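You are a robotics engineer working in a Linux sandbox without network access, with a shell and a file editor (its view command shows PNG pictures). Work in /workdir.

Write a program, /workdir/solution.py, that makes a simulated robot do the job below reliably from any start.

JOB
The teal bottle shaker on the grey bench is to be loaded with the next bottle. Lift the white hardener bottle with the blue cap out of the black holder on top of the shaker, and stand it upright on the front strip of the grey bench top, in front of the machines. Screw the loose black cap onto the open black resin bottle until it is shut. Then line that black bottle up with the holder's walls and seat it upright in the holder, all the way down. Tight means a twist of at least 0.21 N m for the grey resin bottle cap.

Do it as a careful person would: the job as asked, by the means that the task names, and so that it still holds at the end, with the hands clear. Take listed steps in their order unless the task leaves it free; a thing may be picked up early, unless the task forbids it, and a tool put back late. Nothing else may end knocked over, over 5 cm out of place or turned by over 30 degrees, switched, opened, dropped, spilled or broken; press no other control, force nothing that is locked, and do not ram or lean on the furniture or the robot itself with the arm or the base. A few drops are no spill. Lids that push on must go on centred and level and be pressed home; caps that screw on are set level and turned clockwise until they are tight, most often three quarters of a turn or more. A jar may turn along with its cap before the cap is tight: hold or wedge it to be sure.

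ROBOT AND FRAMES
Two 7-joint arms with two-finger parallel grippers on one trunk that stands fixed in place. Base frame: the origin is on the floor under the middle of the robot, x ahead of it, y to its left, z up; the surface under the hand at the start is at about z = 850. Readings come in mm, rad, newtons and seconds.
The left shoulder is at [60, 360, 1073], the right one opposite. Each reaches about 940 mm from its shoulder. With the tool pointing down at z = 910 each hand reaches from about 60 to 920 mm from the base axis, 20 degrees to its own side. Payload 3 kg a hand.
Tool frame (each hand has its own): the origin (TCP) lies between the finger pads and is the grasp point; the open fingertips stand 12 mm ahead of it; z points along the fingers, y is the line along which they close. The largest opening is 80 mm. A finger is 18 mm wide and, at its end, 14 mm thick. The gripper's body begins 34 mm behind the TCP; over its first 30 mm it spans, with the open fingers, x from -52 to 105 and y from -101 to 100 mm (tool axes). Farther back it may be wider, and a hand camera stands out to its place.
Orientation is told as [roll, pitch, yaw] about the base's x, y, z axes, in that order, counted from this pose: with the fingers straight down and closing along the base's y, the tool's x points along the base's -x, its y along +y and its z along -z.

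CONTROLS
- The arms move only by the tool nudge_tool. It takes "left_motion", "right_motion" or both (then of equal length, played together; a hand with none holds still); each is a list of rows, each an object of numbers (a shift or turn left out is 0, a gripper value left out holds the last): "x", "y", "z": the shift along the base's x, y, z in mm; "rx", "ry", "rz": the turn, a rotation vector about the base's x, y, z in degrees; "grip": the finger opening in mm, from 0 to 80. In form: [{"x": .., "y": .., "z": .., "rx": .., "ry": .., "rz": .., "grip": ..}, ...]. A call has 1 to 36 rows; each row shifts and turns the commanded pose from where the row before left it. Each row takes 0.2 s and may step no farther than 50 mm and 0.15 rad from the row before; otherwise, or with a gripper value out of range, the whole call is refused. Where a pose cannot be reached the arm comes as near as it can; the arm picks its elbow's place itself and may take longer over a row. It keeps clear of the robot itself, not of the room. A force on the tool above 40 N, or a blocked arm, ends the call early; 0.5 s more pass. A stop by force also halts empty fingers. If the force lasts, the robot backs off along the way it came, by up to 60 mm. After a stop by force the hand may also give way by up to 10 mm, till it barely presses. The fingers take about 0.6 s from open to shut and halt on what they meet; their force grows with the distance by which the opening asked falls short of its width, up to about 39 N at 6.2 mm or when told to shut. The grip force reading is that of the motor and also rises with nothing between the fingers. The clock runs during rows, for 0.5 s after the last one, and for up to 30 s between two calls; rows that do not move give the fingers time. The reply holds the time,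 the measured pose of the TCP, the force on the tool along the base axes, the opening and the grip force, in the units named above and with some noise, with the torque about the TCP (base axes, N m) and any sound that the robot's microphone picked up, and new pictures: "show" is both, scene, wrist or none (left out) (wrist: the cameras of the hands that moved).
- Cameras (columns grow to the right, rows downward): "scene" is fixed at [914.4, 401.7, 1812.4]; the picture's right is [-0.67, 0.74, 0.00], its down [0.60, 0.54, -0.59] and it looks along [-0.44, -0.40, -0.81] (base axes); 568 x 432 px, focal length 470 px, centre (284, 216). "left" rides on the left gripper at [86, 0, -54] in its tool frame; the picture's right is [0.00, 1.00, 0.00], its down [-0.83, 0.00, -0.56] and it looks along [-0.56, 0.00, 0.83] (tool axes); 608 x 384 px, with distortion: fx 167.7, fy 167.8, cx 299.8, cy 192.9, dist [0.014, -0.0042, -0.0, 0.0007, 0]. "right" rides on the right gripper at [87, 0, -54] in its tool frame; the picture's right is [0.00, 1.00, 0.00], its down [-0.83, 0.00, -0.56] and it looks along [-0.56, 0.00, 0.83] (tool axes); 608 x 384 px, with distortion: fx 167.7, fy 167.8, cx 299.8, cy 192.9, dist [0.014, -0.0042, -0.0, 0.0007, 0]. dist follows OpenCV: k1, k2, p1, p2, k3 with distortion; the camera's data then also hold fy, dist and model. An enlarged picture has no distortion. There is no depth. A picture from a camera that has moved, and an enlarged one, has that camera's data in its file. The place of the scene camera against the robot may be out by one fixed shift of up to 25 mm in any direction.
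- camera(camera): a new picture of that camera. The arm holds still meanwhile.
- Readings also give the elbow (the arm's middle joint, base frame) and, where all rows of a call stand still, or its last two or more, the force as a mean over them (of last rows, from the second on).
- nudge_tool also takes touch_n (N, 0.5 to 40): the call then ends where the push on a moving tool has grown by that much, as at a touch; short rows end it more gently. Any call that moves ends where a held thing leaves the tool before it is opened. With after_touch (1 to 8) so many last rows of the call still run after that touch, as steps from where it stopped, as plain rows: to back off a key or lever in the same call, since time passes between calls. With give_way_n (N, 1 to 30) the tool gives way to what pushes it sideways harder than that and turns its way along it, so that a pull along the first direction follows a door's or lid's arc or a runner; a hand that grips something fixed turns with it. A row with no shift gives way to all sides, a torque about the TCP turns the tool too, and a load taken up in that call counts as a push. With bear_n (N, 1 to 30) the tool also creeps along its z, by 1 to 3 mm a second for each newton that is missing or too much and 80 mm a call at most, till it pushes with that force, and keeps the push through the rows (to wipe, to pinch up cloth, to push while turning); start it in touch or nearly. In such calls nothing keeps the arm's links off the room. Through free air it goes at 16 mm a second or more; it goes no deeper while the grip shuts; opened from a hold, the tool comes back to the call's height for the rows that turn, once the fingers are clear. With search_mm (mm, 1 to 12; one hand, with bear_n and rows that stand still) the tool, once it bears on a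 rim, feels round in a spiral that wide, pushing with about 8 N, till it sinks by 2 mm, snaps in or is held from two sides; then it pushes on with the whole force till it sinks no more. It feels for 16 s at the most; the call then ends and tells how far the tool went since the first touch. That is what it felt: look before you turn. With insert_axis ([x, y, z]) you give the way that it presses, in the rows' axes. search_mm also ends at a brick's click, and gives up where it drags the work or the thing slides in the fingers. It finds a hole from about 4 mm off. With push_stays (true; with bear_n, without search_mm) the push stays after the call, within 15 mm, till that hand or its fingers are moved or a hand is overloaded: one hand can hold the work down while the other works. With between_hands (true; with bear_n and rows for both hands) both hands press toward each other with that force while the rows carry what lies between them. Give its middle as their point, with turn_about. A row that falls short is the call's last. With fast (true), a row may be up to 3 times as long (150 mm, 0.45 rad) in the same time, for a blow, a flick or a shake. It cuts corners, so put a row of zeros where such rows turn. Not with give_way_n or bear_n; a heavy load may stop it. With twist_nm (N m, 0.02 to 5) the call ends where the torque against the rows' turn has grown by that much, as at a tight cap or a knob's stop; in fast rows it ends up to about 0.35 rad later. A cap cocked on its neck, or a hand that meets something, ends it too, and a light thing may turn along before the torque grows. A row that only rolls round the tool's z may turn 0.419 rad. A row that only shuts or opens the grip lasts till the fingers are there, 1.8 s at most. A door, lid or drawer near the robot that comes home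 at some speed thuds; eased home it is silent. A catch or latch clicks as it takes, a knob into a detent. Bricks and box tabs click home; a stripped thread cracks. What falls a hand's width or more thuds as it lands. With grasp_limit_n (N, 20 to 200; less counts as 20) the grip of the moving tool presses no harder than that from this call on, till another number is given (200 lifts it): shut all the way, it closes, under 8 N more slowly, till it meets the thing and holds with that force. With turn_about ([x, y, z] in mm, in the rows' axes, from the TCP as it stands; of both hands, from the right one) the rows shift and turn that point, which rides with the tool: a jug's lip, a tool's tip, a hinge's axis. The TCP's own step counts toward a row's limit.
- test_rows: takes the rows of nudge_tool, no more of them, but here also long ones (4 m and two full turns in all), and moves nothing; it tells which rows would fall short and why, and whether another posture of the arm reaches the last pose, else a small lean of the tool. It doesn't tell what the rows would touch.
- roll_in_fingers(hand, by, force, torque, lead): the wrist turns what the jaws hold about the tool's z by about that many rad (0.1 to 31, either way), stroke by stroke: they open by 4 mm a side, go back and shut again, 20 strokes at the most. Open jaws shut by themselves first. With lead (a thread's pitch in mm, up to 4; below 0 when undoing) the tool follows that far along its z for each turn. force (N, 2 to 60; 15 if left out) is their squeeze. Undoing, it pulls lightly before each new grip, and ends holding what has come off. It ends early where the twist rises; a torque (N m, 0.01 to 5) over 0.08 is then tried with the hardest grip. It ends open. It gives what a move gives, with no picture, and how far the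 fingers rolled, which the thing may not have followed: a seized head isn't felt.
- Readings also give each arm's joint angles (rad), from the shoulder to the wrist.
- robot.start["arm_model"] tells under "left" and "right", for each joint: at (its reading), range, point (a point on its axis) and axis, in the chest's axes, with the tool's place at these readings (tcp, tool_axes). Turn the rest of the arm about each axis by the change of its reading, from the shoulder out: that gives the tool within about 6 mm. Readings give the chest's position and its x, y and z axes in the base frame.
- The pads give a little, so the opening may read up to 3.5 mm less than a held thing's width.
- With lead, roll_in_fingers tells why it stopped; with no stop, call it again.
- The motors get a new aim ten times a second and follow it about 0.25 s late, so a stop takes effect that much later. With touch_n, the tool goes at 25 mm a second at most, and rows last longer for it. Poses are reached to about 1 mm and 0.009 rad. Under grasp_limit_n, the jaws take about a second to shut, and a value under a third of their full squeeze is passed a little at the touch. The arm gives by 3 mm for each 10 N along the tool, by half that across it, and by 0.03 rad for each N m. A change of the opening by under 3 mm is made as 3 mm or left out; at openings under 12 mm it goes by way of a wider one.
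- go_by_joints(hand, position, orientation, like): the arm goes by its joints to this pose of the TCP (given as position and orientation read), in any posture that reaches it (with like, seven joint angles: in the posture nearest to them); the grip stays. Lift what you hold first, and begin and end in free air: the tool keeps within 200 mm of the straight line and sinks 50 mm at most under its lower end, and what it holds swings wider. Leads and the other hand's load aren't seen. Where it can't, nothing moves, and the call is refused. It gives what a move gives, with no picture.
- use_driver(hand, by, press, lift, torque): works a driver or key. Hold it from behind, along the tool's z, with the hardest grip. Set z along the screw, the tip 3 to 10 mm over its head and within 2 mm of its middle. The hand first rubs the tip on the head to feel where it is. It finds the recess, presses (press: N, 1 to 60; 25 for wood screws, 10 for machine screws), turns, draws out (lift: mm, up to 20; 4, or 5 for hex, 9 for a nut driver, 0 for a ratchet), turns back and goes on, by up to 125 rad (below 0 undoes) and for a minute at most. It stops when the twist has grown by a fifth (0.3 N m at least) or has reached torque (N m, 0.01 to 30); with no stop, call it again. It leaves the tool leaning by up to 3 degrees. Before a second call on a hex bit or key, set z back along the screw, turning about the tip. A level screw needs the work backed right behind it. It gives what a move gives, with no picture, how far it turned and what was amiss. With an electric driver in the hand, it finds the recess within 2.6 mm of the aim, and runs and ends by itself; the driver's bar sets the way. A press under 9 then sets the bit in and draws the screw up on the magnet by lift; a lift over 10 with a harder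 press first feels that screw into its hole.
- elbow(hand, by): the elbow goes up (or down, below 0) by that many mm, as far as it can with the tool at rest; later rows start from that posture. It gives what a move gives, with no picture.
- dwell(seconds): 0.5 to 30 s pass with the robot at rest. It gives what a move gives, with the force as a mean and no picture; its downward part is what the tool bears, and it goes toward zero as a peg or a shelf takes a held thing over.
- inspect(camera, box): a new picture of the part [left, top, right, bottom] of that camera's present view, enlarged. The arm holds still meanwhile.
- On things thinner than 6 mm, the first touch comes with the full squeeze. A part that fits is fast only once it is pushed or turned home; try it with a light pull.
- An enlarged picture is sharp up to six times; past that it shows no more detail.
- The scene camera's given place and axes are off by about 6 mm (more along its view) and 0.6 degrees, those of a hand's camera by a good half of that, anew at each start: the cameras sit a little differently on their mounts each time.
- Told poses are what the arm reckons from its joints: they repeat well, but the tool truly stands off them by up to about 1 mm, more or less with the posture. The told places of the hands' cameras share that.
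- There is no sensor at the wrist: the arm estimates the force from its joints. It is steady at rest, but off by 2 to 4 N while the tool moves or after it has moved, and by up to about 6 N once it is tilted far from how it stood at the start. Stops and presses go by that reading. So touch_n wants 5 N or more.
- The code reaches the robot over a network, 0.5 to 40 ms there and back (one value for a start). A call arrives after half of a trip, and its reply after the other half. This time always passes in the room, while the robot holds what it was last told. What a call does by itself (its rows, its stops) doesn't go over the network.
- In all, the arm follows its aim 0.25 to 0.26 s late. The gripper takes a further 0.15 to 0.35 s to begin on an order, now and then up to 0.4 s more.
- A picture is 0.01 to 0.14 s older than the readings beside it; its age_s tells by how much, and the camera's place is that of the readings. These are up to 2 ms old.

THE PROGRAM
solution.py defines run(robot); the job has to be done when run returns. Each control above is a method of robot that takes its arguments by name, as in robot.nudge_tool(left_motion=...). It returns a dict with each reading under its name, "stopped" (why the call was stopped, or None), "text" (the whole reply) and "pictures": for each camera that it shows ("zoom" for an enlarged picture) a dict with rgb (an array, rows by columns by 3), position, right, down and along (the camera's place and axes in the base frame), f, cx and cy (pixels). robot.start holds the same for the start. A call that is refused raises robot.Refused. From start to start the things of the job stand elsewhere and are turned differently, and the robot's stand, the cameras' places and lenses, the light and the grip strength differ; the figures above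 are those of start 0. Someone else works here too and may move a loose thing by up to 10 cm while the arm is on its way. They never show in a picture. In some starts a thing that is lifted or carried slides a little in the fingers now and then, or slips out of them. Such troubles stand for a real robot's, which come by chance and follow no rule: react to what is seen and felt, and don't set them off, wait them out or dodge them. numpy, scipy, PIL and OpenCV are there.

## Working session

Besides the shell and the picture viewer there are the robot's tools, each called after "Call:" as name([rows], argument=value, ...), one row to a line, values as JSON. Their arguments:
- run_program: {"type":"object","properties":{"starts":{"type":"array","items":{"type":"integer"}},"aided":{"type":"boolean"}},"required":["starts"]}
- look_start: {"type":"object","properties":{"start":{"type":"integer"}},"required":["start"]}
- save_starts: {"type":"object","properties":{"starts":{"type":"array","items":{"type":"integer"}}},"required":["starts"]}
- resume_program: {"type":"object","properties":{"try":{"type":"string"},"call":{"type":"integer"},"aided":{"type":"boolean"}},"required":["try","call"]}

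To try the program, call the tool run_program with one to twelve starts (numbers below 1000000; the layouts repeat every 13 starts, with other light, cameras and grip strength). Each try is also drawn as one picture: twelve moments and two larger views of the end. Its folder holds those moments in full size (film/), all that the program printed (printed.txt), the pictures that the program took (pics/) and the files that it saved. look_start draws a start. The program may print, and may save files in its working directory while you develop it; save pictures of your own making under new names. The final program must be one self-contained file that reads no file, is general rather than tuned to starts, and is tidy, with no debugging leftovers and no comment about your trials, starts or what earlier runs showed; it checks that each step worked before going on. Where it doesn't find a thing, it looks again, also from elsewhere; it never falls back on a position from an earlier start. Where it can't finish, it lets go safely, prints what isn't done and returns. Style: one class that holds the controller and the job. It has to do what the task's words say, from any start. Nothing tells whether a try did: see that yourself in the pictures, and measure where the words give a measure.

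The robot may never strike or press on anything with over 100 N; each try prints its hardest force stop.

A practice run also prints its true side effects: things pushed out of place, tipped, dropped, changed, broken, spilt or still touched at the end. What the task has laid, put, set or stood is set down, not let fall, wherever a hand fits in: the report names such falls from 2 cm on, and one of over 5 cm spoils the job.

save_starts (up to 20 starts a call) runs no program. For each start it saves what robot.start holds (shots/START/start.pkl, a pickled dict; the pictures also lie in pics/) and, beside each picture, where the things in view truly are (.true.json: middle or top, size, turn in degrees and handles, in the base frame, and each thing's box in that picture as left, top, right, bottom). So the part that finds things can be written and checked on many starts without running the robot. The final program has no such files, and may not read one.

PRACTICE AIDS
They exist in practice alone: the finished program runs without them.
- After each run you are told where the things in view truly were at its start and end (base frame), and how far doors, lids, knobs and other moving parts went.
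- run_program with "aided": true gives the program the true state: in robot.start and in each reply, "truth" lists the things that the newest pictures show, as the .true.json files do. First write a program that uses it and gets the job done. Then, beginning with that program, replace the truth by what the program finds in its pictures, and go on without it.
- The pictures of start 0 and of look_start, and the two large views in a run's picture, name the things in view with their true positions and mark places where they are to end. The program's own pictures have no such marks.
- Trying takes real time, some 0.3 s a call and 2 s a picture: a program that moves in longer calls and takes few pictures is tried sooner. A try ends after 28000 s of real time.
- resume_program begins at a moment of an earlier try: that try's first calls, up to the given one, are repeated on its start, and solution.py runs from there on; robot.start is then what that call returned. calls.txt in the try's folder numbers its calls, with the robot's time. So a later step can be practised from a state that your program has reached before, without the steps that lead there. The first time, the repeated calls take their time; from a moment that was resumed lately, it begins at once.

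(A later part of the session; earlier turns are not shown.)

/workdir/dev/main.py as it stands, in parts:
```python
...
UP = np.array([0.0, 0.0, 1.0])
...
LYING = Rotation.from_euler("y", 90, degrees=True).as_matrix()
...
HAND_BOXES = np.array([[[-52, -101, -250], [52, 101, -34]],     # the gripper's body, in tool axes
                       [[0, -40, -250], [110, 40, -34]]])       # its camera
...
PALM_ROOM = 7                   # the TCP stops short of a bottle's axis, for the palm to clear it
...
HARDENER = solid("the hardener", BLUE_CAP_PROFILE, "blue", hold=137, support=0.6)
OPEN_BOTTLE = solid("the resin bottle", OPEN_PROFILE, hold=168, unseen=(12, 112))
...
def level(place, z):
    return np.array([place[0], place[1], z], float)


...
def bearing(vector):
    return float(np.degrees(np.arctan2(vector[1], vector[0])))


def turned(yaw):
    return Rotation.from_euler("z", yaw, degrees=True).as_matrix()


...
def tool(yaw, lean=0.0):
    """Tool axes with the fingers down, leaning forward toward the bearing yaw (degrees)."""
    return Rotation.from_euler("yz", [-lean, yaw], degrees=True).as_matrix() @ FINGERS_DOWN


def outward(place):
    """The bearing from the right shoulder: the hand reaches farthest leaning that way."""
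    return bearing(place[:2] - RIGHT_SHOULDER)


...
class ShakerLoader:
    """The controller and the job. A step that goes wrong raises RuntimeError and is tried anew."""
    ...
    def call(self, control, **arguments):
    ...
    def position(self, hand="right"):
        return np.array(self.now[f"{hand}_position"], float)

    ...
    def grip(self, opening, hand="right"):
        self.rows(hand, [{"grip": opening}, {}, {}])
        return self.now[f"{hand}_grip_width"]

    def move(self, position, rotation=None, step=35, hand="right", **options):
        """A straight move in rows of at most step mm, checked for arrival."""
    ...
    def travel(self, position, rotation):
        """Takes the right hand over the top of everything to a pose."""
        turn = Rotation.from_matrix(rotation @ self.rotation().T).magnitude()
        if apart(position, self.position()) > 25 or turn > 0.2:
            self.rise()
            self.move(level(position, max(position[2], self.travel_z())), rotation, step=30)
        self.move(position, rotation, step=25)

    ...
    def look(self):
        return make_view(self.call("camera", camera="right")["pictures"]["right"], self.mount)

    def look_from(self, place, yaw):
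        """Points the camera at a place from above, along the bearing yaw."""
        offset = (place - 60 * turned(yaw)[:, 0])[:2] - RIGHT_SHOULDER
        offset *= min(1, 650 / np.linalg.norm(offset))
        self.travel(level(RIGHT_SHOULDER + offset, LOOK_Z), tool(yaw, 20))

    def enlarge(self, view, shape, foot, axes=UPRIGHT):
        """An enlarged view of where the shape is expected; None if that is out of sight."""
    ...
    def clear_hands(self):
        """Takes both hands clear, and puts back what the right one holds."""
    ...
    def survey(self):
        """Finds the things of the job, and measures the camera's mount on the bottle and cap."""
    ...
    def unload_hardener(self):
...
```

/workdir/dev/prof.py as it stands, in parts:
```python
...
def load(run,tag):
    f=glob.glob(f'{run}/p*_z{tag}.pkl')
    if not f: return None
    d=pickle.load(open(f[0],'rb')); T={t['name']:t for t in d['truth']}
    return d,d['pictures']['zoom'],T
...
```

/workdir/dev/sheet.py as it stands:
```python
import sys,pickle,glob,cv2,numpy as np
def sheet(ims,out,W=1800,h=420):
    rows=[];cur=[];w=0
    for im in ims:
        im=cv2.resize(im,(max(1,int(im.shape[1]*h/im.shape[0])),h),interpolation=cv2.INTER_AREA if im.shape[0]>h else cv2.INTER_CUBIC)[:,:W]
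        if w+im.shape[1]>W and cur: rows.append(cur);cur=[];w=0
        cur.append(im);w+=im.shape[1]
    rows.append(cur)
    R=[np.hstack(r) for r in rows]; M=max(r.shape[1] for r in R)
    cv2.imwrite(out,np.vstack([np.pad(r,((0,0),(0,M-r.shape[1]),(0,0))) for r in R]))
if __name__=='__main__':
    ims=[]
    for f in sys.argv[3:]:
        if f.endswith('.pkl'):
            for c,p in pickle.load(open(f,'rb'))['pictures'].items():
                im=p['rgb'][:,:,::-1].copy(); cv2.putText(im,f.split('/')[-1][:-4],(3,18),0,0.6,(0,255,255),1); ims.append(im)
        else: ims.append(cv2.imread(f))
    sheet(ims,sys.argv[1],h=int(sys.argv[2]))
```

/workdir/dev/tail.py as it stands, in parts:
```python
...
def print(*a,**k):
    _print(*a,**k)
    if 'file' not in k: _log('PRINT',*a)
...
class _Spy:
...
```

```bash
cd /workdir; sed -n 690,1020p dev/main.py
```

```text
            ways = [turned(angle)[:, 0] for angle in range(0, 360, 30)]
        choices = []
        for shift, yaw in product(45 * np.array(ways), HAND_YAWS):
            gap = min(hand_gap(tip + 10 * UP, tool(yaw, DRAG_LEAN), obstacles)
                      for tip in (top, top + shift))
            room = np.linalg.norm(obstacles - (top + shift), axis=1).min()
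            if gap > 5 and (top + shift)[0] > self.strip_x - 45:
                choices.append((room + min(gap, 30) / 3, shift, yaw))
        if not choices:
            raise RuntimeError("there is no room for the hand at the cap")
        _, shift, yaw = max(choices, key=lambda choice: choice[0])
        self.drag(top, shift, yaw)

    def raise_bottle(self, bottle):
        """Takes the lying resin bottle a step toward standing on the strip in front of the shaker.

        Too near the machines, it is rolled toward the robot. Taken with the camera on the side of
        its foot, it is laid down again the other way round. Else it is stood up."""
        _, across, along = bottle.axes.T
        middle = bottle.foot + 72 * along
        self.bottle.place = level(middle, BENCH_Z)
        position = middle + PALM_ROOM * UP
        yaw = lying_grip(position, along, self.holder[0] - SHAKER.radius)
        if yaw is None:
            back = -np.sign(across[0]) * across
            self.drag(middle + bottle.shape.radius * UP - 8 * back, 55 * back, 0)
            return
        self.travel(level(position, TRAVEL_Z), tool(80))
        self.descend(position, tool(yaw))
        if not 64 < self.grip(0) < 76:
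            raise RuntimeError("the fingers missed the lying resin bottle")
        lean = -90 if tool(yaw)[:, 0] @ along > 0 else 0
        spot = np.array([self.strip_x, self.holder[1], position[2] + 62])
        try:
            self.move(position + 62 * UP, tool(yaw), step=10)
            for rotation in (tool(yaw), tool(80), tool(135), tool(135, lean)):
                self.move(spot, rotation, step=15)
        finally:
            if self.now["right_grip_width"] > 64:
                self.lower_to_touch(75)
            self.bottle.place = level(self.position(), BENCH_Z)
            self.let_go()
            self.travel(level(self.position(), TRAVEL_Z), tool(135))

    def stand_by(self):
        """Takes the right hand out of the left one's way, with the resin bottle in its view."""
        self.travel(level(self.bottle.place + [0, -150, 0], self.travel_z()), tool(135, 15))

    def take_from_side(self, height):
        """Shuts the left hand round the resin bottle's axis at a height; gives its opening."""
        for _ in range(ATTEMPTS):
            self.stand_by()
            self.find(self.bottle)
            self.stand_by()
            self.left_grasp = self.bottle.place + height * UP - PALM_ROOM * AHEAD
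            self.swing_left(self.left_gate(), SIDE_GRIP, LEFT_SIDE_POSTURE)
            for offset in (60 * UP - 100 * AHEAD, -65 * AHEAD, 0):
                if not self.stands(self.bottle):
                    break
                self.move(self.left_grasp + offset, SIDE_GRIP, 8, "left", touch_n=10)
            else:
                return self.grip(0, "left")
            self.withdraw_left()
        raise RuntimeError("the resin bottle does not stay in its place")

    def left_gate(self):
        """The place from which the left arm swings clear of what stands on the bench."""
        return level(self.left_grasp + [-100, 60, 0], BENCH_Z + 260)

    def roll_left(self, degrees):
        turn = dict(zip(("rx", "ry", "rz"), (AHEAD * degrees / 15).tolist()))
        self.rows("left", [turn] * 15 + [{}])

    def withdraw_left(self):
        """Backs the left hand off the bottle, and lifts it before it swings over the bench."""
        self.grip(OPEN, "left")
        if apart(self.position("left"), self.left_grasp) < 95:
            behind = level(self.left_grasp - 70 * AHEAD, self.position("left")[2])
            self.move(behind, None, 12, "left")
            self.move(self.left_grasp - 100 * AHEAD + 60 * UP, None, 20, "left")
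        if apart(self.position("left"), self.left_grasp) < 150:
            self.move(self.left_gate(), None, 25, "left")
        self.swing_left(LEFT_PARK, FINGERS_DOWN, self.left_parked)
        self.left_grasp = None

    def clear_hands(self):
        """Takes both hands clear, and puts back what the right one holds."""
        if self.load is None and self.now["right_grip_width"] < OPEN - 3:
            self.release()
            self.call("dwell", seconds=1.5)
        self.rise()
        if self.left_grasp is not None:
            self.stand_by()
            self.withdraw_left()
        if self.load is not None:
            self.lower_onto(self.load.place, self.taken_with)
            self.let_go()
            self.rise()

    # ---- the job

    def survey(self):
        """Finds the things of the job, and measures the camera's mount on the bottle and cap."""
        self.move(LEFT_PARK, hand="left")
        self.left_parked = list(self.now["left_joint angles"])
        self.bottle.place = WORK_AREA
        self.find(self.bottle, 320)
        self.cap.place = self.bottle.place
        self.find(self.cap, 280)
        middle = level((self.bottle.place + self.cap.place) / 2, BENCH_Z + 280)
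        caps, bottles = [], []
        for yaw, lean in ((150, 0), (75, 0), (0, 0), (10, 25)):
            self.travel(middle - 2 * lean * turned(yaw)[:, 0], tool(yaw, lean))
            caps.append(self.locate(BLACK_CAP, self.cap.place, 20))
            bottles.append(self.locate(OPEN_BOTTLE, self.bottle.place, 20))
        things = [[seen for seen in sightings if seen] for sightings in (caps, bottles)]
        if min(map(len, things)) < 2 or sum(map(len, things)) < 5:
            raise RuntimeError("too few sightings to measure the camera's mount")
        mount, worst = calibrate(things)
        if worst > 1.0:
            raise RuntimeError("the sightings of the cap and the bottle do not agree")
        self.mount = mount
        self.hardener.place = level(self.bottle.place + [200, 0, 0], HOLDER_FLOOR_Z)
        self.look_from(self.bottle.place + [100, 0, 0], outward(self.hardener.place))
        self.find(self.hardener, 260)
        self.holder = self.hardener.place

    def choose_spot(self):
        """A free place on the front strip, to the left of the resin bottle."""
        for along, yaw in ((300, 45), (300, 70), (420, 50)):
            near = self.bottle.place + [0, along, 0]
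            self.look_from(near, yaw)
            spot = free_spot(self.look(), near, [self.bottle.place, self.cap.place])
            if spot is not None:
                self.strip_x = spot[0]
                return spot
        raise RuntimeError("no free place shows on the front strip")

    def hardener_on_strip(self):
        self.look_from(self.hardener.place, outward(self.hardener.place))
        self.find(self.hardener)
        return abs(self.hardener.place[0] - self.strip_x) < 20

    def unload_hardener(self):
        if self.unloaded and self.hardener_on_strip():
            return
        self.unloaded = False
        spot = self.choose_spot()
        self.look_from(self.hardener.place, outward(self.hardener.place))
        self.find(self.hardener)
        self.pick(self.hardener, tool(outward(self.hardener.place), 40))
        self.put_down(spot, tool(outward(spot), 40))
        self.unloaded = True
        self.confirm(self.hardener)

    def pick_cap(self):
        """Takes the loose cap clear of the bottle and shaker; tells whether it is right side up."""
        for _ in range(ATTEMPTS):
            self.look_from(self.cap.place, 60)
            cap = self.find(self.cap, lying=True)
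            self.travel(level(self.cap.place, BENCH_Z + 280), tool(90))
            self.find(self.bottle)
            obstacles = np.vstack([slices(OPEN_BOTTLE, self.bottle.place, UPRIGHT),
                                   slices(SHAKER, level(self.holder, BENCH_Z), UPRIGHT),
                                   slices(HOLDER, self.holder, UPRIGHT)]).reshape(-1, 3)
            blocked = [yaw for place, yaw in self.vain_reaches if apart(place, self.cap.place) < 10]
            yaw = None if lies(cap) else clear_grip(cap.held_at, obstacles, blocked)
            if yaw is not None:
                break
            self.draw_cap_out(cap, obstacles)
        else:
            raise RuntimeError("the cap does not come out into the open")
        place = self.cap.place
        try:
            self.pick(self.cap, tool(yaw))
        except RuntimeError:
            if self.now["stopped"] and self.now["right_grip_width"] > OPEN - 3:
                self.vain_reaches.append((place, yaw))
            raise
        return not upside_down(cap)

    def set_cap_on_neck(self):
        """Slides the cap in the right hand onto the neck of the held bottle and leaves it there."""
        def sunk():
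            return 6 < at_mouth[2] - self.position()[2] < 22

        self.travel(level(self.bottle.place, BENCH_Z + 235), tool(90))
        zoom = self.enlarge(self.look(), OPEN_BOTTLE, self.bottle.place)
        bottle = fit(zoom, OPEN_BOTTLE, self.bottle.place, UPRIGHT, (5, 5, 0, 0.01, 0.01, 0), 4)
        if bottle.support < OPEN_BOTTLE.support:
            raise RuntimeError("the bottle's neck is not to be seen")
        rotation, offset = self.in_hand()
        at_mouth = bottle.held_at - offset
        for height in (20, 8):
            self.move(at_mouth + height * UP, rotation, 10)
        self.lower_to_touch(32)
        for width in (3, 6):
            if not sunk():
                self.rows("right", [{}, {}], bear_n=8, search_mm=width, insert_axis=[0, 0, -1])
        if not sunk():
            raise RuntimeError("the cap did not slide onto the neck")
        self.bottle.place = level((bottle.held_at + self.position() + offset) / 2, BENCH_Z)
        self.bottle.shape, self.cap_turn = SHUT_BOTTLE, 0.0
        self.release()

    def turn_cap_over(self):
        """The left hand takes the upturned cap off the bottle's mouth and lays it back rolled."""
        opening = self.take_from_side(OPEN_BOTTLE.hold + 10)
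        self.cap.place = self.bottle.place      # where to look for it, should it fall
        if opening < ROUND_CAP:
            raise RuntimeError("the left hand missed the cap")
        self.move(self.left_grasp + 25 * UP, SIDE_GRIP, 8, "left")
        self.move(self.left_grasp + 30 * UP - 15 * AHEAD, SIDE_GRIP, 8, "left")
        self.roll_left(180)
        for height in (20, 8):
            self.move(self.left_grasp + height * UP, SIDE_GRIP @ turned(180), 10, "left")
        if not self.lower_to_touch(32, "left") or self.now["left_grip_width"] < ROUND_CAP:
            raise RuntimeError("the left hand did not get the cap onto the neck")
        self.bottle.shape, self.cap_turn = SHUT_BOTTLE, 0.0
        self.withdraw_left()

    def screw_cap(self):
        """Turns the cap on the held bottle clockwise, and proves its twist at the wrist."""
        self.travel(self.bottle.place + (OPEN_BOTTLE.hold + 1) * UP, tool(90))
        if self.grip(0) < ROUND_CAP:
            self.bottle.shape, self.cap.place = OPEN_BOTTLE, self.bottle.place
            raise RuntimeError("there is no cap on the neck")
        for _ in range(2):
            reply = self.call("roll_in_fingers", hand="right", by=9, force=20, torque=0.35, lead=3)
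            self.cap_turn += reply["fingers rolled"]
            if reply["stopped"]:
                break
        if self.cap_turn < LEAST_TURN:
            self.call("roll_in_fingers", hand="right", by=-7, force=20, torque=1, lead=-3)
            self.cap_turn = 0.0
            if self.holding():
                self.lower_to_touch(20)
            raise RuntimeError("the cap was cocked on the neck")
        if self.grip(0) < ROUND_CAP:
            raise RuntimeError("the cap is not between the fingers")
        stopped = self.rows("right", [{"rz": -1.5}] * 24, twist_nm=TIGHT_NM)
        self.release()
        if "torque" not in (stopped or ""):
            raise RuntimeError("the cap did not get tight")

    def shut_bottle(self):
        cap_on_bench = self.bottle.shape is OPEN_BOTTLE and self.cap.place[2] == BENCH_Z
        if cap_on_bench and not self.pick_cap():
            self.put_down(self.bottle.place + OPEN_BOTTLE.hold * UP, tool(90))
        if self.bottle.shape is OPEN_BOTTLE and self.load is None:
            self.turn_cap_over()
        if not 64 < self.take_from_side(60) < 76:
            raise RuntimeError("the left hand missed the resin bottle")
        if self.load is not None:
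            self.set_cap_on_neck()
        self.screw_cap()

    def measure_holder(self):
        yaw = outward(self.holder)
        for back, lean in ((50, 20), (90, 35)):
            eye = level(self.holder - back * turned(yaw)[:, 0], HOLDER_FLOOR_Z + 210)
            self.travel(eye, tool(yaw, lean))
            zoom = self.enlarge(self.look(), HOLDER, self.holder)
            seen = fit(zoom, HOLDER, self.holder, UPRIGHT, (15, 15, 1, 0, 0, 0.1), 14)
            if seen.support > HOLDER.support:
                self.holder, self.walls = level(seen.foot, HOLDER_FLOOR_Z), bearing(seen.axes[:, 0])
                return
        raise RuntimeError("the empty holder is not to be seen")

    def turn_to_walls(self):
        """The least turn (degrees) that brings the resin bottle's label square to a wall."""
        for yaw in (20, 110, -50):
            eye = level(self.bottle.place - 70 * turned(yaw)[:, 0], BENCH_Z + 225)
            self.travel(eye, tool(yaw, 10))
            label = label_bearing(self.confirm(self.bottle))
            if label is not None:
                return to_quarter_turn(label - self.walls)
        raise RuntimeError("the resin bottle's label is not to be seen")

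    def seat_bottle(self):
        if self.walls is None:
            self.measure_holder()
        for _ in range(ATTEMPTS):
            on_bench = self.bottle.place[2] == BENCH_Z
            self.bottle.shape = SHUT_BOTTLE if on_bench else SEATED_BOTTLE
            self.look_from(self.bottle.place, outward(self.bottle.place))
            bottle = self.find(self.bottle, lying=True)
            if not lies(bottle):
                break
            self.raise_bottle(bottle)
        else:
            raise RuntimeError("the hand does not get at the lying resin bottle")
        # A bottle that is in the holder already came there lined up, and is only seated anew.
        yaw = outward(self.holder)
        self.pick(self.bottle, tool(yaw - (self.turn_to_walls() if on_bench else 0), 35))
        self.put_down(self.holder, tool(yaw, 35))
        self.bottle.shape = SEATED_BOTTLE
        seen = self.confirm(self.bottle)
        if tilt(seen.axes) > 4 or abs(seen.foot[2] - HOLDER_FLOOR_Z) > 4:
            raise RuntimeError("the resin bottle is not upright on the holder's floor")

    def attempt(self, name, step):
        """Tries a step with clear hands until it works; tells whether it did."""
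        for _ in range(ATTEMPTS):
            try:
                self.clear_hands()
                step()
                return True
            except (RuntimeError, self.robot.Refused) as trouble:
                print(f"Could not {name}: {trouble}")
        return False

    def run(self):
        steps = [("find the things of the job", self.survey),
                 ("stand the hardener on the front strip", self.unload_hardener),
                 ("screw the cap onto the resin bottle", self.shut_bottle),
                 ("seat the resin bottle in the holder", self.seat_bottle),
                 ("see that the hardener still stands on the strip", self.unload_hardener)]
        while steps and self.attempt(*steps[0]):
            steps.pop(0)
        undone = [name for name, _ in steps]
        if not self.attempt("take the hands clear", self.rise):
            undone.append("take the hands clear")
        print("Not done: " + "; ".join(undone) if undone else "The shaker is loaded.")


def run(robot):
    ShakerLoader(robot).run()
```

```bash
cd /workdir; ls runs | tail -30; ls runs/039_start507 runs/039_start507/pics | head -60; cat runs/039_start507/printed.txt; cat dev/tail.py dev/mk.sh dev/show.sh dev/inj_drop.py dev/inj_resume.py dev/rp.py
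```

```text
026_start403
027_start420
028_start403
029_start339
030_start345
031_start339
032_start345
033_start329
034_start334
035_start330
036_start329
037_start430
037_start431
037_start432
037_start433
038_start432
038_start434
038_start435
039_start500
039_start501
039_start502
039_start503
039_start504
039_start505
039_start506
039_start507
039_start508
039_start509
039_start510
039_start511
runs/039_start507:
calls.txt
film
film.png
pics
printed.txt
solution.py

runs/039_start507/pics:
000_left.json
000_left.png
000_right.json
000_right.png
000_scene.json
000_scene.png
003_right.json
003_right.png
004_zoom.json
004_zoom.png
006_right.json
006_right.png
007_zoom.json
007_zoom.png
011_right.json
011_right.png
012_zoom.json
012_zoom.png
013_right.json
013_right.png
014_zoom.json
014_zoom.png
019_right.json
019_right.png
020_zoom.json
020_zoom.png
021_right.json
021_right.png
022_zoom.json
022_zoom.png
027_right.json
027_right.png
028_zoom.json
028_zoom.png
029_right.json
029_right.png
030_zoom.json
030_zoom.png
035_right.json
035_right.png
036_zoom.json
036_zoom.png
037_right.json
037_right.png
038_zoom.json
038_zoom.png
042_right.json
042_right.png
043_zoom.json
043_zoom.png
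047_right.json
Could not stand the hardener on the front strip: the hardener slipped out of the fingers
Could not stand the hardener on the front strip: the hardener is not to be found
Could not stand the hardener on the front strip: the hardener is not to be found
Could not stand the hardener on the front strip: the hardener is not to be found
Could not stand the hardener on the front strip: the hardener is not to be found
Could not stand the hardener on the front strip: the hardener is not to be found
Could not stand the hardener on the front strip: the hardener is not to be found
Could not stand the hardener on the front strip: the hardener is not to be found
Not done: stand the hardener on the front strip; screw the cap onto the resin bottle; seat the resin bottle in the holder; see that the hardener still stands on the strip


# ======== dev logging (not part of the final program)
import pickle, inspect as _insp
_out=open('log.txt','w'); _n=[0]; _me=[None]; _truth={}; _calls=[0]
_NAMES={'the black cap':'grey resin bottle cap','the hardener':'hardener bottle','the resin bottle':'grey resin bottle','the holder':'bottle shaker holder'}
np.set_printoptions(precision=1,suppress=True,linewidth=200)
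def _where():
    return '>'.join(f.function for f in reversed(_insp.stack(0)[2:]) if f.function in vars(ShakerLoader) and f.function not in('run','attempt','call','rows','enlarge','move'))
def _log(*a): print(f"[{_calls[0]} {_me[0].now['time_s']:.0f}s]",*a,file=_out,flush=True)
_print=print
def print(*a,**k):
    _print(*a,**k)
    if 'file' not in k: _log('PRINT',*a)
_fit=fit
def fit(view,shape,foot,axes,slack,reach):
    r=_fit(view,shape,foot,axes,slack,reach); _n[0]+=1
    t=_truth.get(_NAMES[shape.name]); e=''
    if t:
        c=np.array(t['centre'],float); c[2]=t.get('foot_top_z',[946])[0]; e=f"err {r.held_at-shape.hold*UP-c} ttilt {t.get('tilt')}"
    w=_where()
    _log(f"fit{_n[0]} {w} {shape.name[4:]} {r.foot} d0 {r.foot-foot} tilt {tilt(r.axes):.1f} sup {r.support:.2f}",e)
    pickle.dump(dict(pic=view.picture,mount=_me[0].mount,shape=vars(shape),foot0=foot,axes0=axes,slack=slack,reach=reach,foot=r.foot,axes=r.axes,truth=t,where=w,tcp=_me[0].position(),wide=_me[0].wide),open(f'f{_n[0]:03d}.pkl','wb'))
    return r
_cal=calibrate
def calibrate(things):
    m,w=_cal(things); _log('mount',m[:3],np.degrees(m[3:]).round(2).tolist(),'worst %.2f'%w,[len(t) for t in things]); return m,w
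_lab=label_bearing
def label_bearing(b):
    r=_lab(b); t=_truth.get('grey resin bottle'); _log('label',r,t and t['yaw']-90); return r
_fs=free_spot
def free_spot(view,near,avoid):
    r=_fs(view,near,avoid); t=_truth.get('resin bench front edge'); _log('spot',r,t and t['top']); pickle.dump(dict(pic=view.picture,mount=_me[0].mount,near=near,avoid=avoid),open(f'spot{_calls[0]}.pkl','wb')); return r
_last={}; _held=[None,None]
class _Spy:
    def __init__(s,robot): s.r=robot; s.start=robot.start; s.Refused=robot.Refused
    def __getattr__(s,control):
        def f(**k):
            me=_me[0]; _calls[0]+=1
            if 'INJECT' in globals(): INJECT(me,s.r,control,k,_where())
            r=getattr(s.r,control)(**k); me.now.update(r)
            if control=='camera': me.wide=r['pictures']['right']
            for t in r.get('truth') or []:
                n=t['name']; _truth[n]=t
                if n not in('grey resin bottle','grey resin bottle cap','hardener bottle'): continue
                c=np.array(t['centre'])
                if me.load is not None and _NAMES[me.load.shape.name]==n:
                    o=np.r_[c-me.position(),t['tilt']]; _last.pop(n,None)
                    if n.endswith("cap"): o[3]=0
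                    if _held[0]==n and np.abs(o-_held[1]).max()>3.5: _log('SLID',n,o,'was',_held[1],'tcp',me.position())
                    if _held[0]!=n or np.abs(o-_held[1]).max()>3.5: _held[:]=n,o
                elif not (n.endswith('cap') and me.bottle.shape is not OPEN_BOTTLE):
                    if n in _last and np.abs(c-_last[n]).max()>3.5: _log('NOW',n,c,'was',_last[n],'tilt',t['tilt'])
                    _last[n]=c
            if me.load is None: _held[0]=None
            else: _last.pop(_NAMES[me.load.shape.name],None)
            ex=[l[:110] for l in r['text'].split('\n') if l and not l.startswith(('left_','right_','chest','time','head pan')) and 'joints allow' not in l and control not in('camera','inspect')]
            if ex: _log(control,_where(),me.position(),'w',me.now['right_grip_width'],ex)
            return r
        return f
def run(robot):
    _me[0]=ShakerLoader(_Spy(robot)); _me[0].run()
#!/bin/bash
# dev/mk.sh final | dev [inject.py]
cd /workdir; if [ "$1" = final ]; then cp dev/main.py solution.py; else cat dev/main.py dev/tail.py $2 > solution.py; fi; python -m py_compile solution.py; python -m pyflakes dev/main.py 2>/dev/null; rm -rf __pycache__; wc -l solution.py; awk 'length>100{print FILENAME": "FNR" long"}' dev/main.py
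#!/bin/bash
# compact view of a run's log
grep -vE ' fit.*(in_hand|sup 0\.[0-2])' /workdir/runs/$1/log.txt | grep -vE '^\[[0-9]+ [0-9]+s\] R >(travel|grip|release|lower)' | sed -E "s/shut_bottle>//; s/the force on the tool changed.*/touch/; s/grey resin //; s/d0 \[[^]]*\] //" | cut -c1-${2:-150}

# drops a chosen load some seconds after its lift-off
_inj={}
def INJECT(me,robot,control,k,where):
    if 'rng' not in _inj:
        rng=_inj['rng']=np.random.default_rng(int(abs(sum(robot.start['right_position'])*1000+sum(robot.start['left_position'])*77)))
        _inj['who']=WHO[rng.integers(len(WHO))]; _inj['t']=rng.uniform(*WHEN); _log('INJ plan',_inj['who'],_inj['t'])
    if _inj.get('done'):
        if STOP and control!='dwell' and me.load is None and _inj['done']==1:
            robot.dwell(seconds=4); me.now.update(robot.nudge_tool(right_motion=[{'grip':80}])); _inj['done']=2
            me.rise(); r=robot.camera(camera='scene'); r2=robot.camera(camera='right')
            for t in r['truth']+r2['truth']:
                if t['name'] in('grey resin bottle','hardener bottle'): _print('AFTER',t['name'],t['centre'],'tilt',t.get('tilt'))
            raise KeyboardInterrupt
        return
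    if me.load is None or control!='nudge_tool' or 'right_motion' not in k or me.load is not getattr(me,_inj['who']): return
    t0=_inj.setdefault('t0',me.now['time_s']); rows=k['right_motion']
    n=int((_inj['t']-(me.now['time_s']-t0))/0.2)
    if n<len(rows):
        k['right_motion']=rows[:max(n,0)]+[{'grip':50},{},{},{'grip':0},{},{}]; k.pop('touch_n',None); _inj['done']=1
        _print('INJ drop',_inj['who'],round(_inj['t'],1),where)
_run0=run
def run(robot):
    try: _run0(robot)
    except KeyboardInterrupt: pass

# resume in seat_bottle after the resin bottle's slip: STATE = {bottle start place: (mount, X0, Y0)}
def _survey(self):
    tcp=self.position(); key=min(STATE,key=lambda k: apart(k,tcp)); m,X0,Y0=STATE[key]
    self.left_parked=list(self.now["left_joint angles"]); self.mount=np.r_[m[:3],np.radians(m[3:])]
    self.bottle.place=level(tcp,850); self.bottle.shape=SHUT_BOTTLE; self.cap.place=np.array([X0-10.,Y0-610,850])
    self.holder=np.array([X0+230.,Y0-550,946]); self.strip_x=X0; self.hardener.place=np.array([X0+1.,Y0-122,850]); self.unloaded=True
ShakerLoader.survey=_survey
ShakerLoader.shut_bottle=lambda self: None
_uh=ShakerLoader.unload_hardener; _first=[1]
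def _unload(self):
    if _first: _first.pop(); return
    _uh(self)
ShakerLoader.unload_hardener=_unload
def INJECT(me,robot,control,k,where):
    if 'drag' in where and control=='nudge_tool': _log('R',where.split('drag')[-1],me.position(),np.round(me.now['right_joint angles'],2).tolist(),me.now['right_grip_width'],me.now['right_contact_force'])
import json,sys,numpy as np
from PIL import Image
sys.path.insert(0,'/workdir/dev')
from main import *
np.set_printoptions(precision=1,suppress=True,linewidth=200)
def pic(run,name):
    j=json.load(open(f'/workdir/runs/{run}/pics/{name}.json')); j['rgb']=np.array(Image.open(f'/workdir/runs/{run}/pics/{name}.png').convert('RGB')); return j
CAM=np.column_stack([[0,1,0],[-0.829,0,-0.559],[-0.559,0,0.829]])
def tcp(p):
    A=np.column_stack([p['right'],p['down'],p['along']]); R=Rotation.from_matrix(A@CAM.T).as_matrix()
    return np.array(p['position'])-R@[87,0,-54],R
```

View /workdir/start0/pics/000_scene.png

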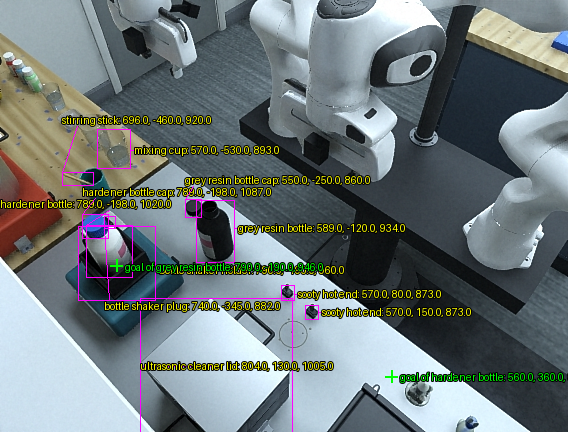

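```bash
cd /workdir; sed -n 38,75p runs/039_start507/calls.txt | cut -c1-260; ls runs/039_start507/pics | grep png | sed -n 20,45p; ls runs/039_start507/film
```

```text
38 32.8 s inspect
39 35.5 s nudge_tool
40 36.4 s nudge_tool
41 36.4 s camera
42 39.7 s nudge_tool
43 40.6 s nudge_tool
44 40.6 s camera
45 40.7 s inspect
46 42.1 s nudge_tool
47 43.0 s nudge_tool
48 46.4 s nudge_tool
49 46.4 s camera
50 46.4 s inspect
51 49.0 s nudge_tool
52 50.5 s nudge_tool
53 51.8 s nudge_tool
54 53.3 s nudge_tool
55 55.0 s nudge_tool
56 56.9 s nudge_tool
57 58.9 s dwell
58 61.6 s nudge_tool
59 62.5 s nudge_tool
60 62.5 s camera
61 65.0 s nudge_tool
62 66.0 s nudge_tool
63 66.0 s camera
64 66.9 s nudge_tool
65 66.9 s camera
66 70.3 s nudge_tool
67 71.2 s nudge_tool
68 71.2 s camera
69 76.3 s nudge_tool
70 77.2 s nudge_tool
71 77.2 s camera
72 77.5 s inspect
73 80.9 s nudge_tool
74 81.8 s nudge_tool
75 81.8 s camera
035_right.png
036_zoom.png
037_right.png
038_zoom.png
042_right.png
043_zoom.png
047_right.png
051_right.png
052_zoom.png
057_right.png
058_zoom.png
071_right.png
074_right.png
076_right.png
080_right.png
084_right.png
085_zoom.png
089_right.png
092_right.png
094_right.png
098_right.png
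102_right.png
103_zoom.png
107_right.png
110_right.png
112_right.png
00_0s.png
01_16s.png
02_28s.png
03_46s.png
04_57s.png
05_76s.png
06_90s.png
07_109s.png
08_123s.png
09_154s.png
10_173s.png
11_193s.png
```

```bash
cd /workdir; python - <<'E'
from PIL import Image
ims=[Image.open(f'runs/039_start507/pics/{n}_right.png').convert('RGB') for n in ('071','074','076','080')]
W=Image.new('RGB',(1216,768))
for i,m in enumerate(ims): W.paste(m,((i%2)*608,(i//2)*384))
W.save('v/a507.png')
E
```

```text
(no output)
```

View /workdir/v/a507.png

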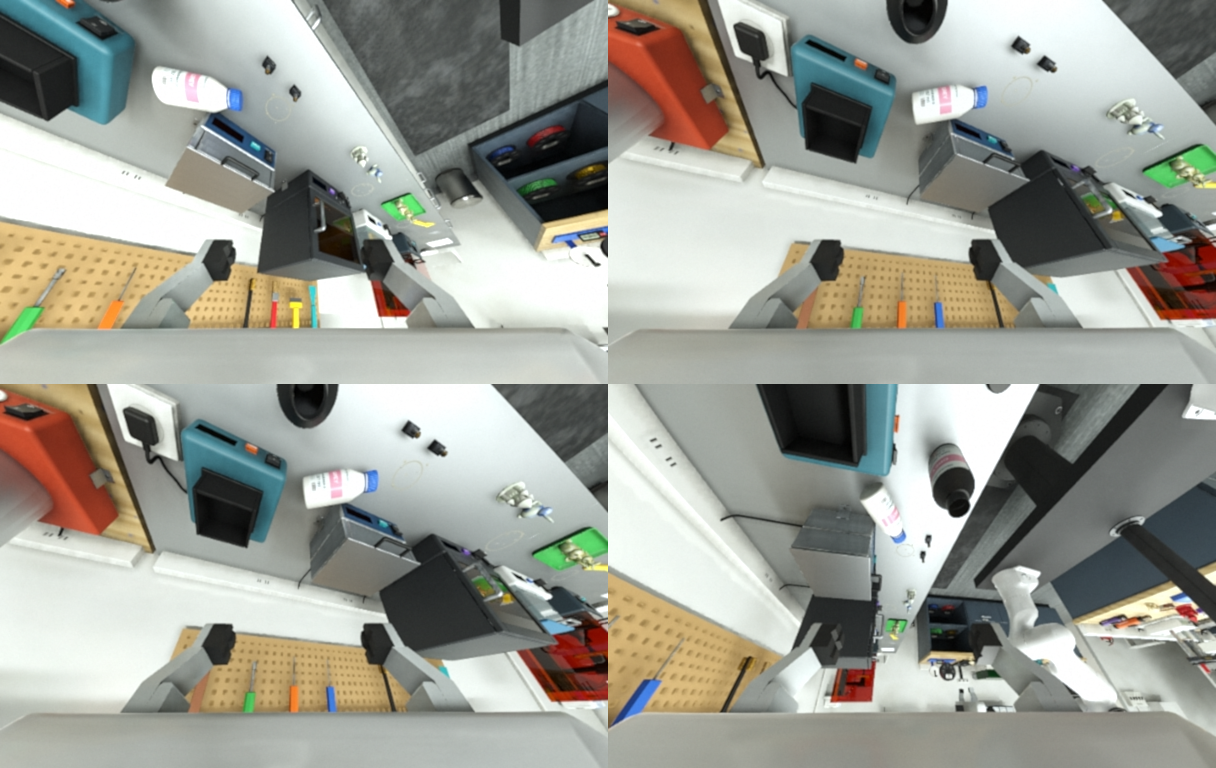

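```bash
cd /workdir
python - <<'E'
import json,glob
f=sorted(glob.glob('shots/*/pics/*scene.true.json')+glob.glob('shots/*/*scene*.true.json'))[:1]; print(f)
d=json.load(open(f[0]))
for t in (d if isinstance(d,list) else d.get('things',d)):
    print({k:v for k,v in t.items() if k!='box'})
E
cat dev/prof.py | head -40; grep -n "HARD\|hard" dev/vis.py | head
```

```text
['shots/0/pics/000_scene.true.json']
{'name': 'hardener bottle', 'centre': [789.0, -198.0, 1020.0], 'size': [64.0, 64.0, 148.0], 'yaw': -97.0, 'tilt': 0, 'foot_top_z': [946.0, 1094.0]}
{'name': 'resin bench front edge', 'top': [560.0, 360.0, 850.0], 'size': [1400.0, 140.0], 'yaw': -90.0}
{'name': 'grey resin bottle', 'centre': [589.0, -120.0, 934.0], 'size': [72.0, 72.0, 168.0], 'yaw': 54.0, 'tilt': 0, 'foot_top_z': [850.0, 1018.0]}
{'name': 'bottle shaker holder well', 'top': [790.0, -190.0, 946.0], 'size': [84.0, 84.0], 'yaw': -90.0}
{'name': 'hardener bottle cap', 'centre': [789.0, -198.0, 1087.0], 'size': [40.0, 40.0, 20.0], 'yaw': -97.0, 'tilt': 0, 'foot_top_z': [1077.0, 1097.0]}
{'name': 'sooty hot end', 'centre': [570.0, 80.0, 873.0], 'size': [20.0, 14.0, 47.0], 'yaw': -90.0, 'tilt': 0, 'foot_top_z': [850.0, 897.0]}
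{'name': 'sooty hot end', 'centre': [570.0, 150.0, 873.0], 'size': [20.0, 14.0, 47.0], 'yaw': -90.0, 'tilt': 0, 'foot_top_z': [850.0, 897.0]}
{'name': 'grey resin bottle cap', 'centre': [550.0, -250.0, 860.0], 'size': [40.0, 40.0, 20.0], 'yaw': 90.0, 'tilt': 0, 'foot_top_z': [850.0, 870.0]}
{'name': 'ultrasonic cleaner lid', 'centre': [804.0, 130.0, 1005.0], 'handles': [[701.0, 130.0, 1005.0]], 'moves': 'turns', 'axis': [0.0, 1.0, 0.0], 'pivot': [893.0, 130.0, 1005.0], 'now': -0.0, 'shut_open': [0.0, 95.0]}
{'name': 'stirring stick', 'centre': [696.0, -460.0, 920.0], 'size': [14.0, 4.0, 150.0], 'yaw': 90.0, 'tilt': 29, 'foot_top_z': [854.0, 987.0]}
{'name': 'ultrasonic cleaner clean button', 'centre': [724.0, 155.0, 898.0], 'handles': [[722.0, 155.0, 898.0]], 'moves': 'slides', 'axis': [1.0, 0.0, 0.0], 'now': -0.0, 'shut_open': [0.0, 3.0]}
{'name': 'bottle shaker mix button', 'centre': [695.0, -175.0, 898.0], 'handles': [[693.0, -175.0, 898.0]], 'moves': 'slides', 'axis': [1.0, 0.0, 0.0], 'now': -0.0, 'shut_open': [0.0, 3.0]}
{'name': 'ultrasonic cleaner power switch', 'centre': [724.0, 200.0, 902.0], 'handles': [[720.0, 200.0, 914.0]], 'moves': 'turns', 'axis': [0.0, 1.0, 0.0], 'pivot': [725.0, 200.0, 902.0], 'now': -7.0, 'shut_open': [-7.0, 7.0]}
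{'name': 'mixing cup', 'centre': [570.0, -530.0, 893.0], 'size': [68.0, 65.0, 85.0], 'yaw': -110.0, 'tilt': 0, 'foot_top_z': [850.0, 935.0]}
{'name': 'bottle shaker holder', 'centre': [790.0, -190.0, 960.0], 'moves': 'slides', 'axis': [0.0, -1.0, 0.0], 'now': -0.0, 'shut_open': [-8.0, 8.0]}
{'name': 'bottle shaker plug', 'centre': [740.0, -345.0, 882.0], 'size': [36.0, 40.0, 43.0], 'yaw': 90.0, 'tilt': 0, 'foot_top_z': [860.0, 903.0]}
import sys,pickle,glob,json,time; sys.path.insert(0,'dev')
from vis import *
import vis
from t2 import draw
from sheet import sheet
np.set_printoptions(precision=2,suppress=True,linewidth=200)
NAMES={'RB':'grey resin bottle','RC':'grey resin bottle cap','HC':'hardener bottle cap','HB':'hardener bottle','holder':'bottle shaker holder'}
def load(run,tag):
    f=glob.glob(f'{run}/p*_z{tag}.pkl')
    if not f: return None
    d=pickle.load(open(f[0],'rb')); T={t['name']:t for t in d['truth']}
    return d,d['pictures']['zoom'],T
def shapes(q):
    cap=solid([(0,q[0]),(q[1]-3,q[2]),(q[1]-1,q[3]),(q[1],q[4])],'black')
    res=solid([(0,q[5]),(1.2,q[6]),(4,q[7]),(100,q[7]),(106,q[8]),(110,q[9]),(114,q[10]),(120,q[11]),(132,q[12]),(q[14]-2.2,q[13]),(q[14]-2,q[15]),(q[14],q[15]),(q[14]+.2,q[16]),(q[17]-.7,q[16]),(q[17],q[18])],'black')
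    blue=solid([(q[19],q[20]),(q[21]-3,q[22]),(q[21]-1,q[23]),(q[21],q[24])],'blue')
    hold=solid([(q[25],q[26]),(q[27],q[26]),(q[27]+.1,q[28]),(q[29],q[28])],'black',square=True)
    return dict(RC=cap,RB=res,HC=blue,holder=hold)
q0=np.array([20,19,19.8,19.3,18.3, 33,35,36,36,35.8,35,32,25.5,18.5,147.5,20,17,168,16.5, -4,20,19,19.8,19.3,18.3, -6,50,0,47,55.])
if __name__=='__main__':
    runs=sorted(glob.glob('runs/010*')); obs=[]
    for k,run in enumerate(runs):
        for tag in ['rightcal150_RB','rightcal75_RB','rightcal0_RB','rightcalT_RB','rightstrip_RB','rightoverC_RB','rightcal150_RC','rightcal75_RC','rightcal0_RC','rightoverC_RC','rightoverC3_RC','leftpreL_RB','rightcalT_HC','rightoverH_HC','rightoverH2_HC','rightcalT_holder','rightoverH_holder','rightemptyW_holder','rightemptyW1_holder']:
            r=load(run,tag)
            if r is None: continue
            d,p,T=r; kind=tag.split('_')[1]; t=T.get(NAMES[kind])
            if t is None: continue
            c=np.array(t['centre'],float); c[2]=t.get('foot_top_z',[946])[0]
            obs.append(SimpleNamespace(k=k,cam=int(tag.startswith('left')),p=p,kind=kind,c=c,tag=tag))
    kinds=['RC','RB','HC','holder']; n=len(runs)
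    def unpack(x): return q0+x[:len(q0)],x[len(q0):len(q0)+12*n].reshape(n,2,6)*[1,1,1,.002,.002,.002],x[len(q0)+12*n:].reshape(n,4,2)
    x=np.zeros(len(q0)+12*n+8*n)
    def geo(o,S,M,P): return make_view(o.p,M[o.k,o.cam]),S[o.kind],o.c+np.r_[P[o.k,kinds.index(o.kind)],0],np.eye(3)
    from scipy.sparse import lil_matrix
    for it,span in enumerate((7,3,1.5,1.0)):
        q,M,P=unpack(x); S=shapes(q)
        for o in obs:
            if it==0:
                r=fit(*geo(o,S,M,P)[:3]); o.e=r.edges
            else: o.e=find_edges(*geo(o,S,M,P),span)
```

```bash
cd /workdir; cat > dev/inj_exp1.py <<'E'

# drops the hardener in its carry till it topples, takes pictures, then tries a cap grip from the truth
_inj={'done':0,'n':0}
def INJECT(me,robot,control,k,where):
    if 'rng' not in _inj: _inj['rng']=np.random.default_rng(int(abs(sum(robot.start['right_position'])*1000+sum(robot.start['left_position'])*77)))
    if _inj['done'] or me.load is None or control!='nudge_tool' or 'right_motion' not in k: return
    if 't0' not in _inj: _inj['t0']=me.now['time_s']; _inj['t']=_inj['rng'].uniform(3.4,8)
    rows=k['right_motion']; n=int((_inj['t']-(me.now['time_s']-_inj['t0']))/0.2)
    if n<len(rows):
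        k['right_motion']=rows[:max(n,0)]+[{'grip':50},{},{},{'grip':0},{},{}]; k.pop('touch_n',None); _inj['done']=1
def _T(me):
    r=me.call('camera',camera='scene'); r=me.call('camera',camera='right')
    c=np.array(_truth['hardener bottle']['centre']); p=np.array(_truth['hardener bottle cap']['centre']); return c,(p-c)/np.linalg.norm(p-c),_truth['hardener bottle']['tilt']
def run(robot):
    me=_me[0]=ShakerLoader(_Spy(robot)); me.survey()
    for trial in range(3):
        _inj['done']=0; _inj.pop('t0',None)
        try: me.clear_hands(); me.unload_hardener()
        except RuntimeError as e: pass
        at=me.position(); me.clear_hands(); me.look_from(me.hardener.place,outward(me.hardener.place)); c,a,t=_T(me)
        print('DROP t %.1f'%_inj['t'],'at',at-me.holder*[1,1,0],'-> centre',c-me.holder*[1,1,0],'tilt',t,'bearing %.0f'%bearing(a))
        if t>10: break
    else: return
    _inj['done']=1
    for i,yaw in enumerate((outward(me.hardener.place),100,-40)):
        me.look_from(me.hardener.place,yaw); c,a,t=_T(me); v=me.look(); ax=turned(bearing(a))@LYING
        z=me.enlarge(v,OPEN_BOTTLE,c-74*a,ax); z2=me.enlarge(v,HARDENER,c-74*a,ax)
        pickle.dump(dict(wide=v.picture,zoom=z and z.picture,capzoom=z2 and z2.picture,mount=me.mount,c=c,a=a,near=me.hardener.place),open(f'ly{i}.pkl','wb'))
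    if t<80 or abs(c[2]-882)>6: return
    P=c+63*a+PALM_ROOM*UP; best=None
    corners=np.array([q for box in HAND_BOXES for q in product(*box.T)])
    for flip,lean,roll in product((0,180),(0,15,30),(0,-12,12,-24,24)):
        yaw=(bearing(a)+flip+100)%360-100
        R=Rotation.from_rotvec(a*roll,degrees=True).as_matrix()@tool(yaw,lean if flip else -lean)
        w=P+corners@R.T; reach=np.linalg.norm(P-210*R[:,2]-[60,-360,1073])
        if -55<yaw<215 and w[:,2].min()>865 and reach<785 and w[:,0].max()<me.holder[0]-75:
            s=lean+abs(roll)
            if best is None or s<best[0]: best=(s,R,yaw,lean,roll,reach)
    if best is None: print('NO GRIP',P-me.holder*[1,1,0]); return
    R=best[1]; print('GRIP',best[2:])
    try:
        me.travel(level(P,1100),tool(80,20)); me.move(level(P,1050),R); me.move(P,R,step=10,touch_n=12)
        print('w',me.grip(0))
        for dz in (60,60,60):
            me.move(me.position()+dz*UP,step=12); c,a,t=_T(me); print('lift',me.position(),'tilt',t,'w',me.now['right_grip_width'],c-me.position())
        me.call('dwell',seconds=3); c,a,t=_T(me); print('dwell tilt',t,c-me.position())
        me.move(level(me.position(),1120),tool(80,20)); me.move(me.position(),tool(outward(P),40)); c,a,t=_T(me); print('turned tilt',t,c-me.position())
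    except RuntimeError as e: print('ERR',e)
E
dev/mk.sh dev dev/inj_exp1.py
```

```text
1127 solution.py
```

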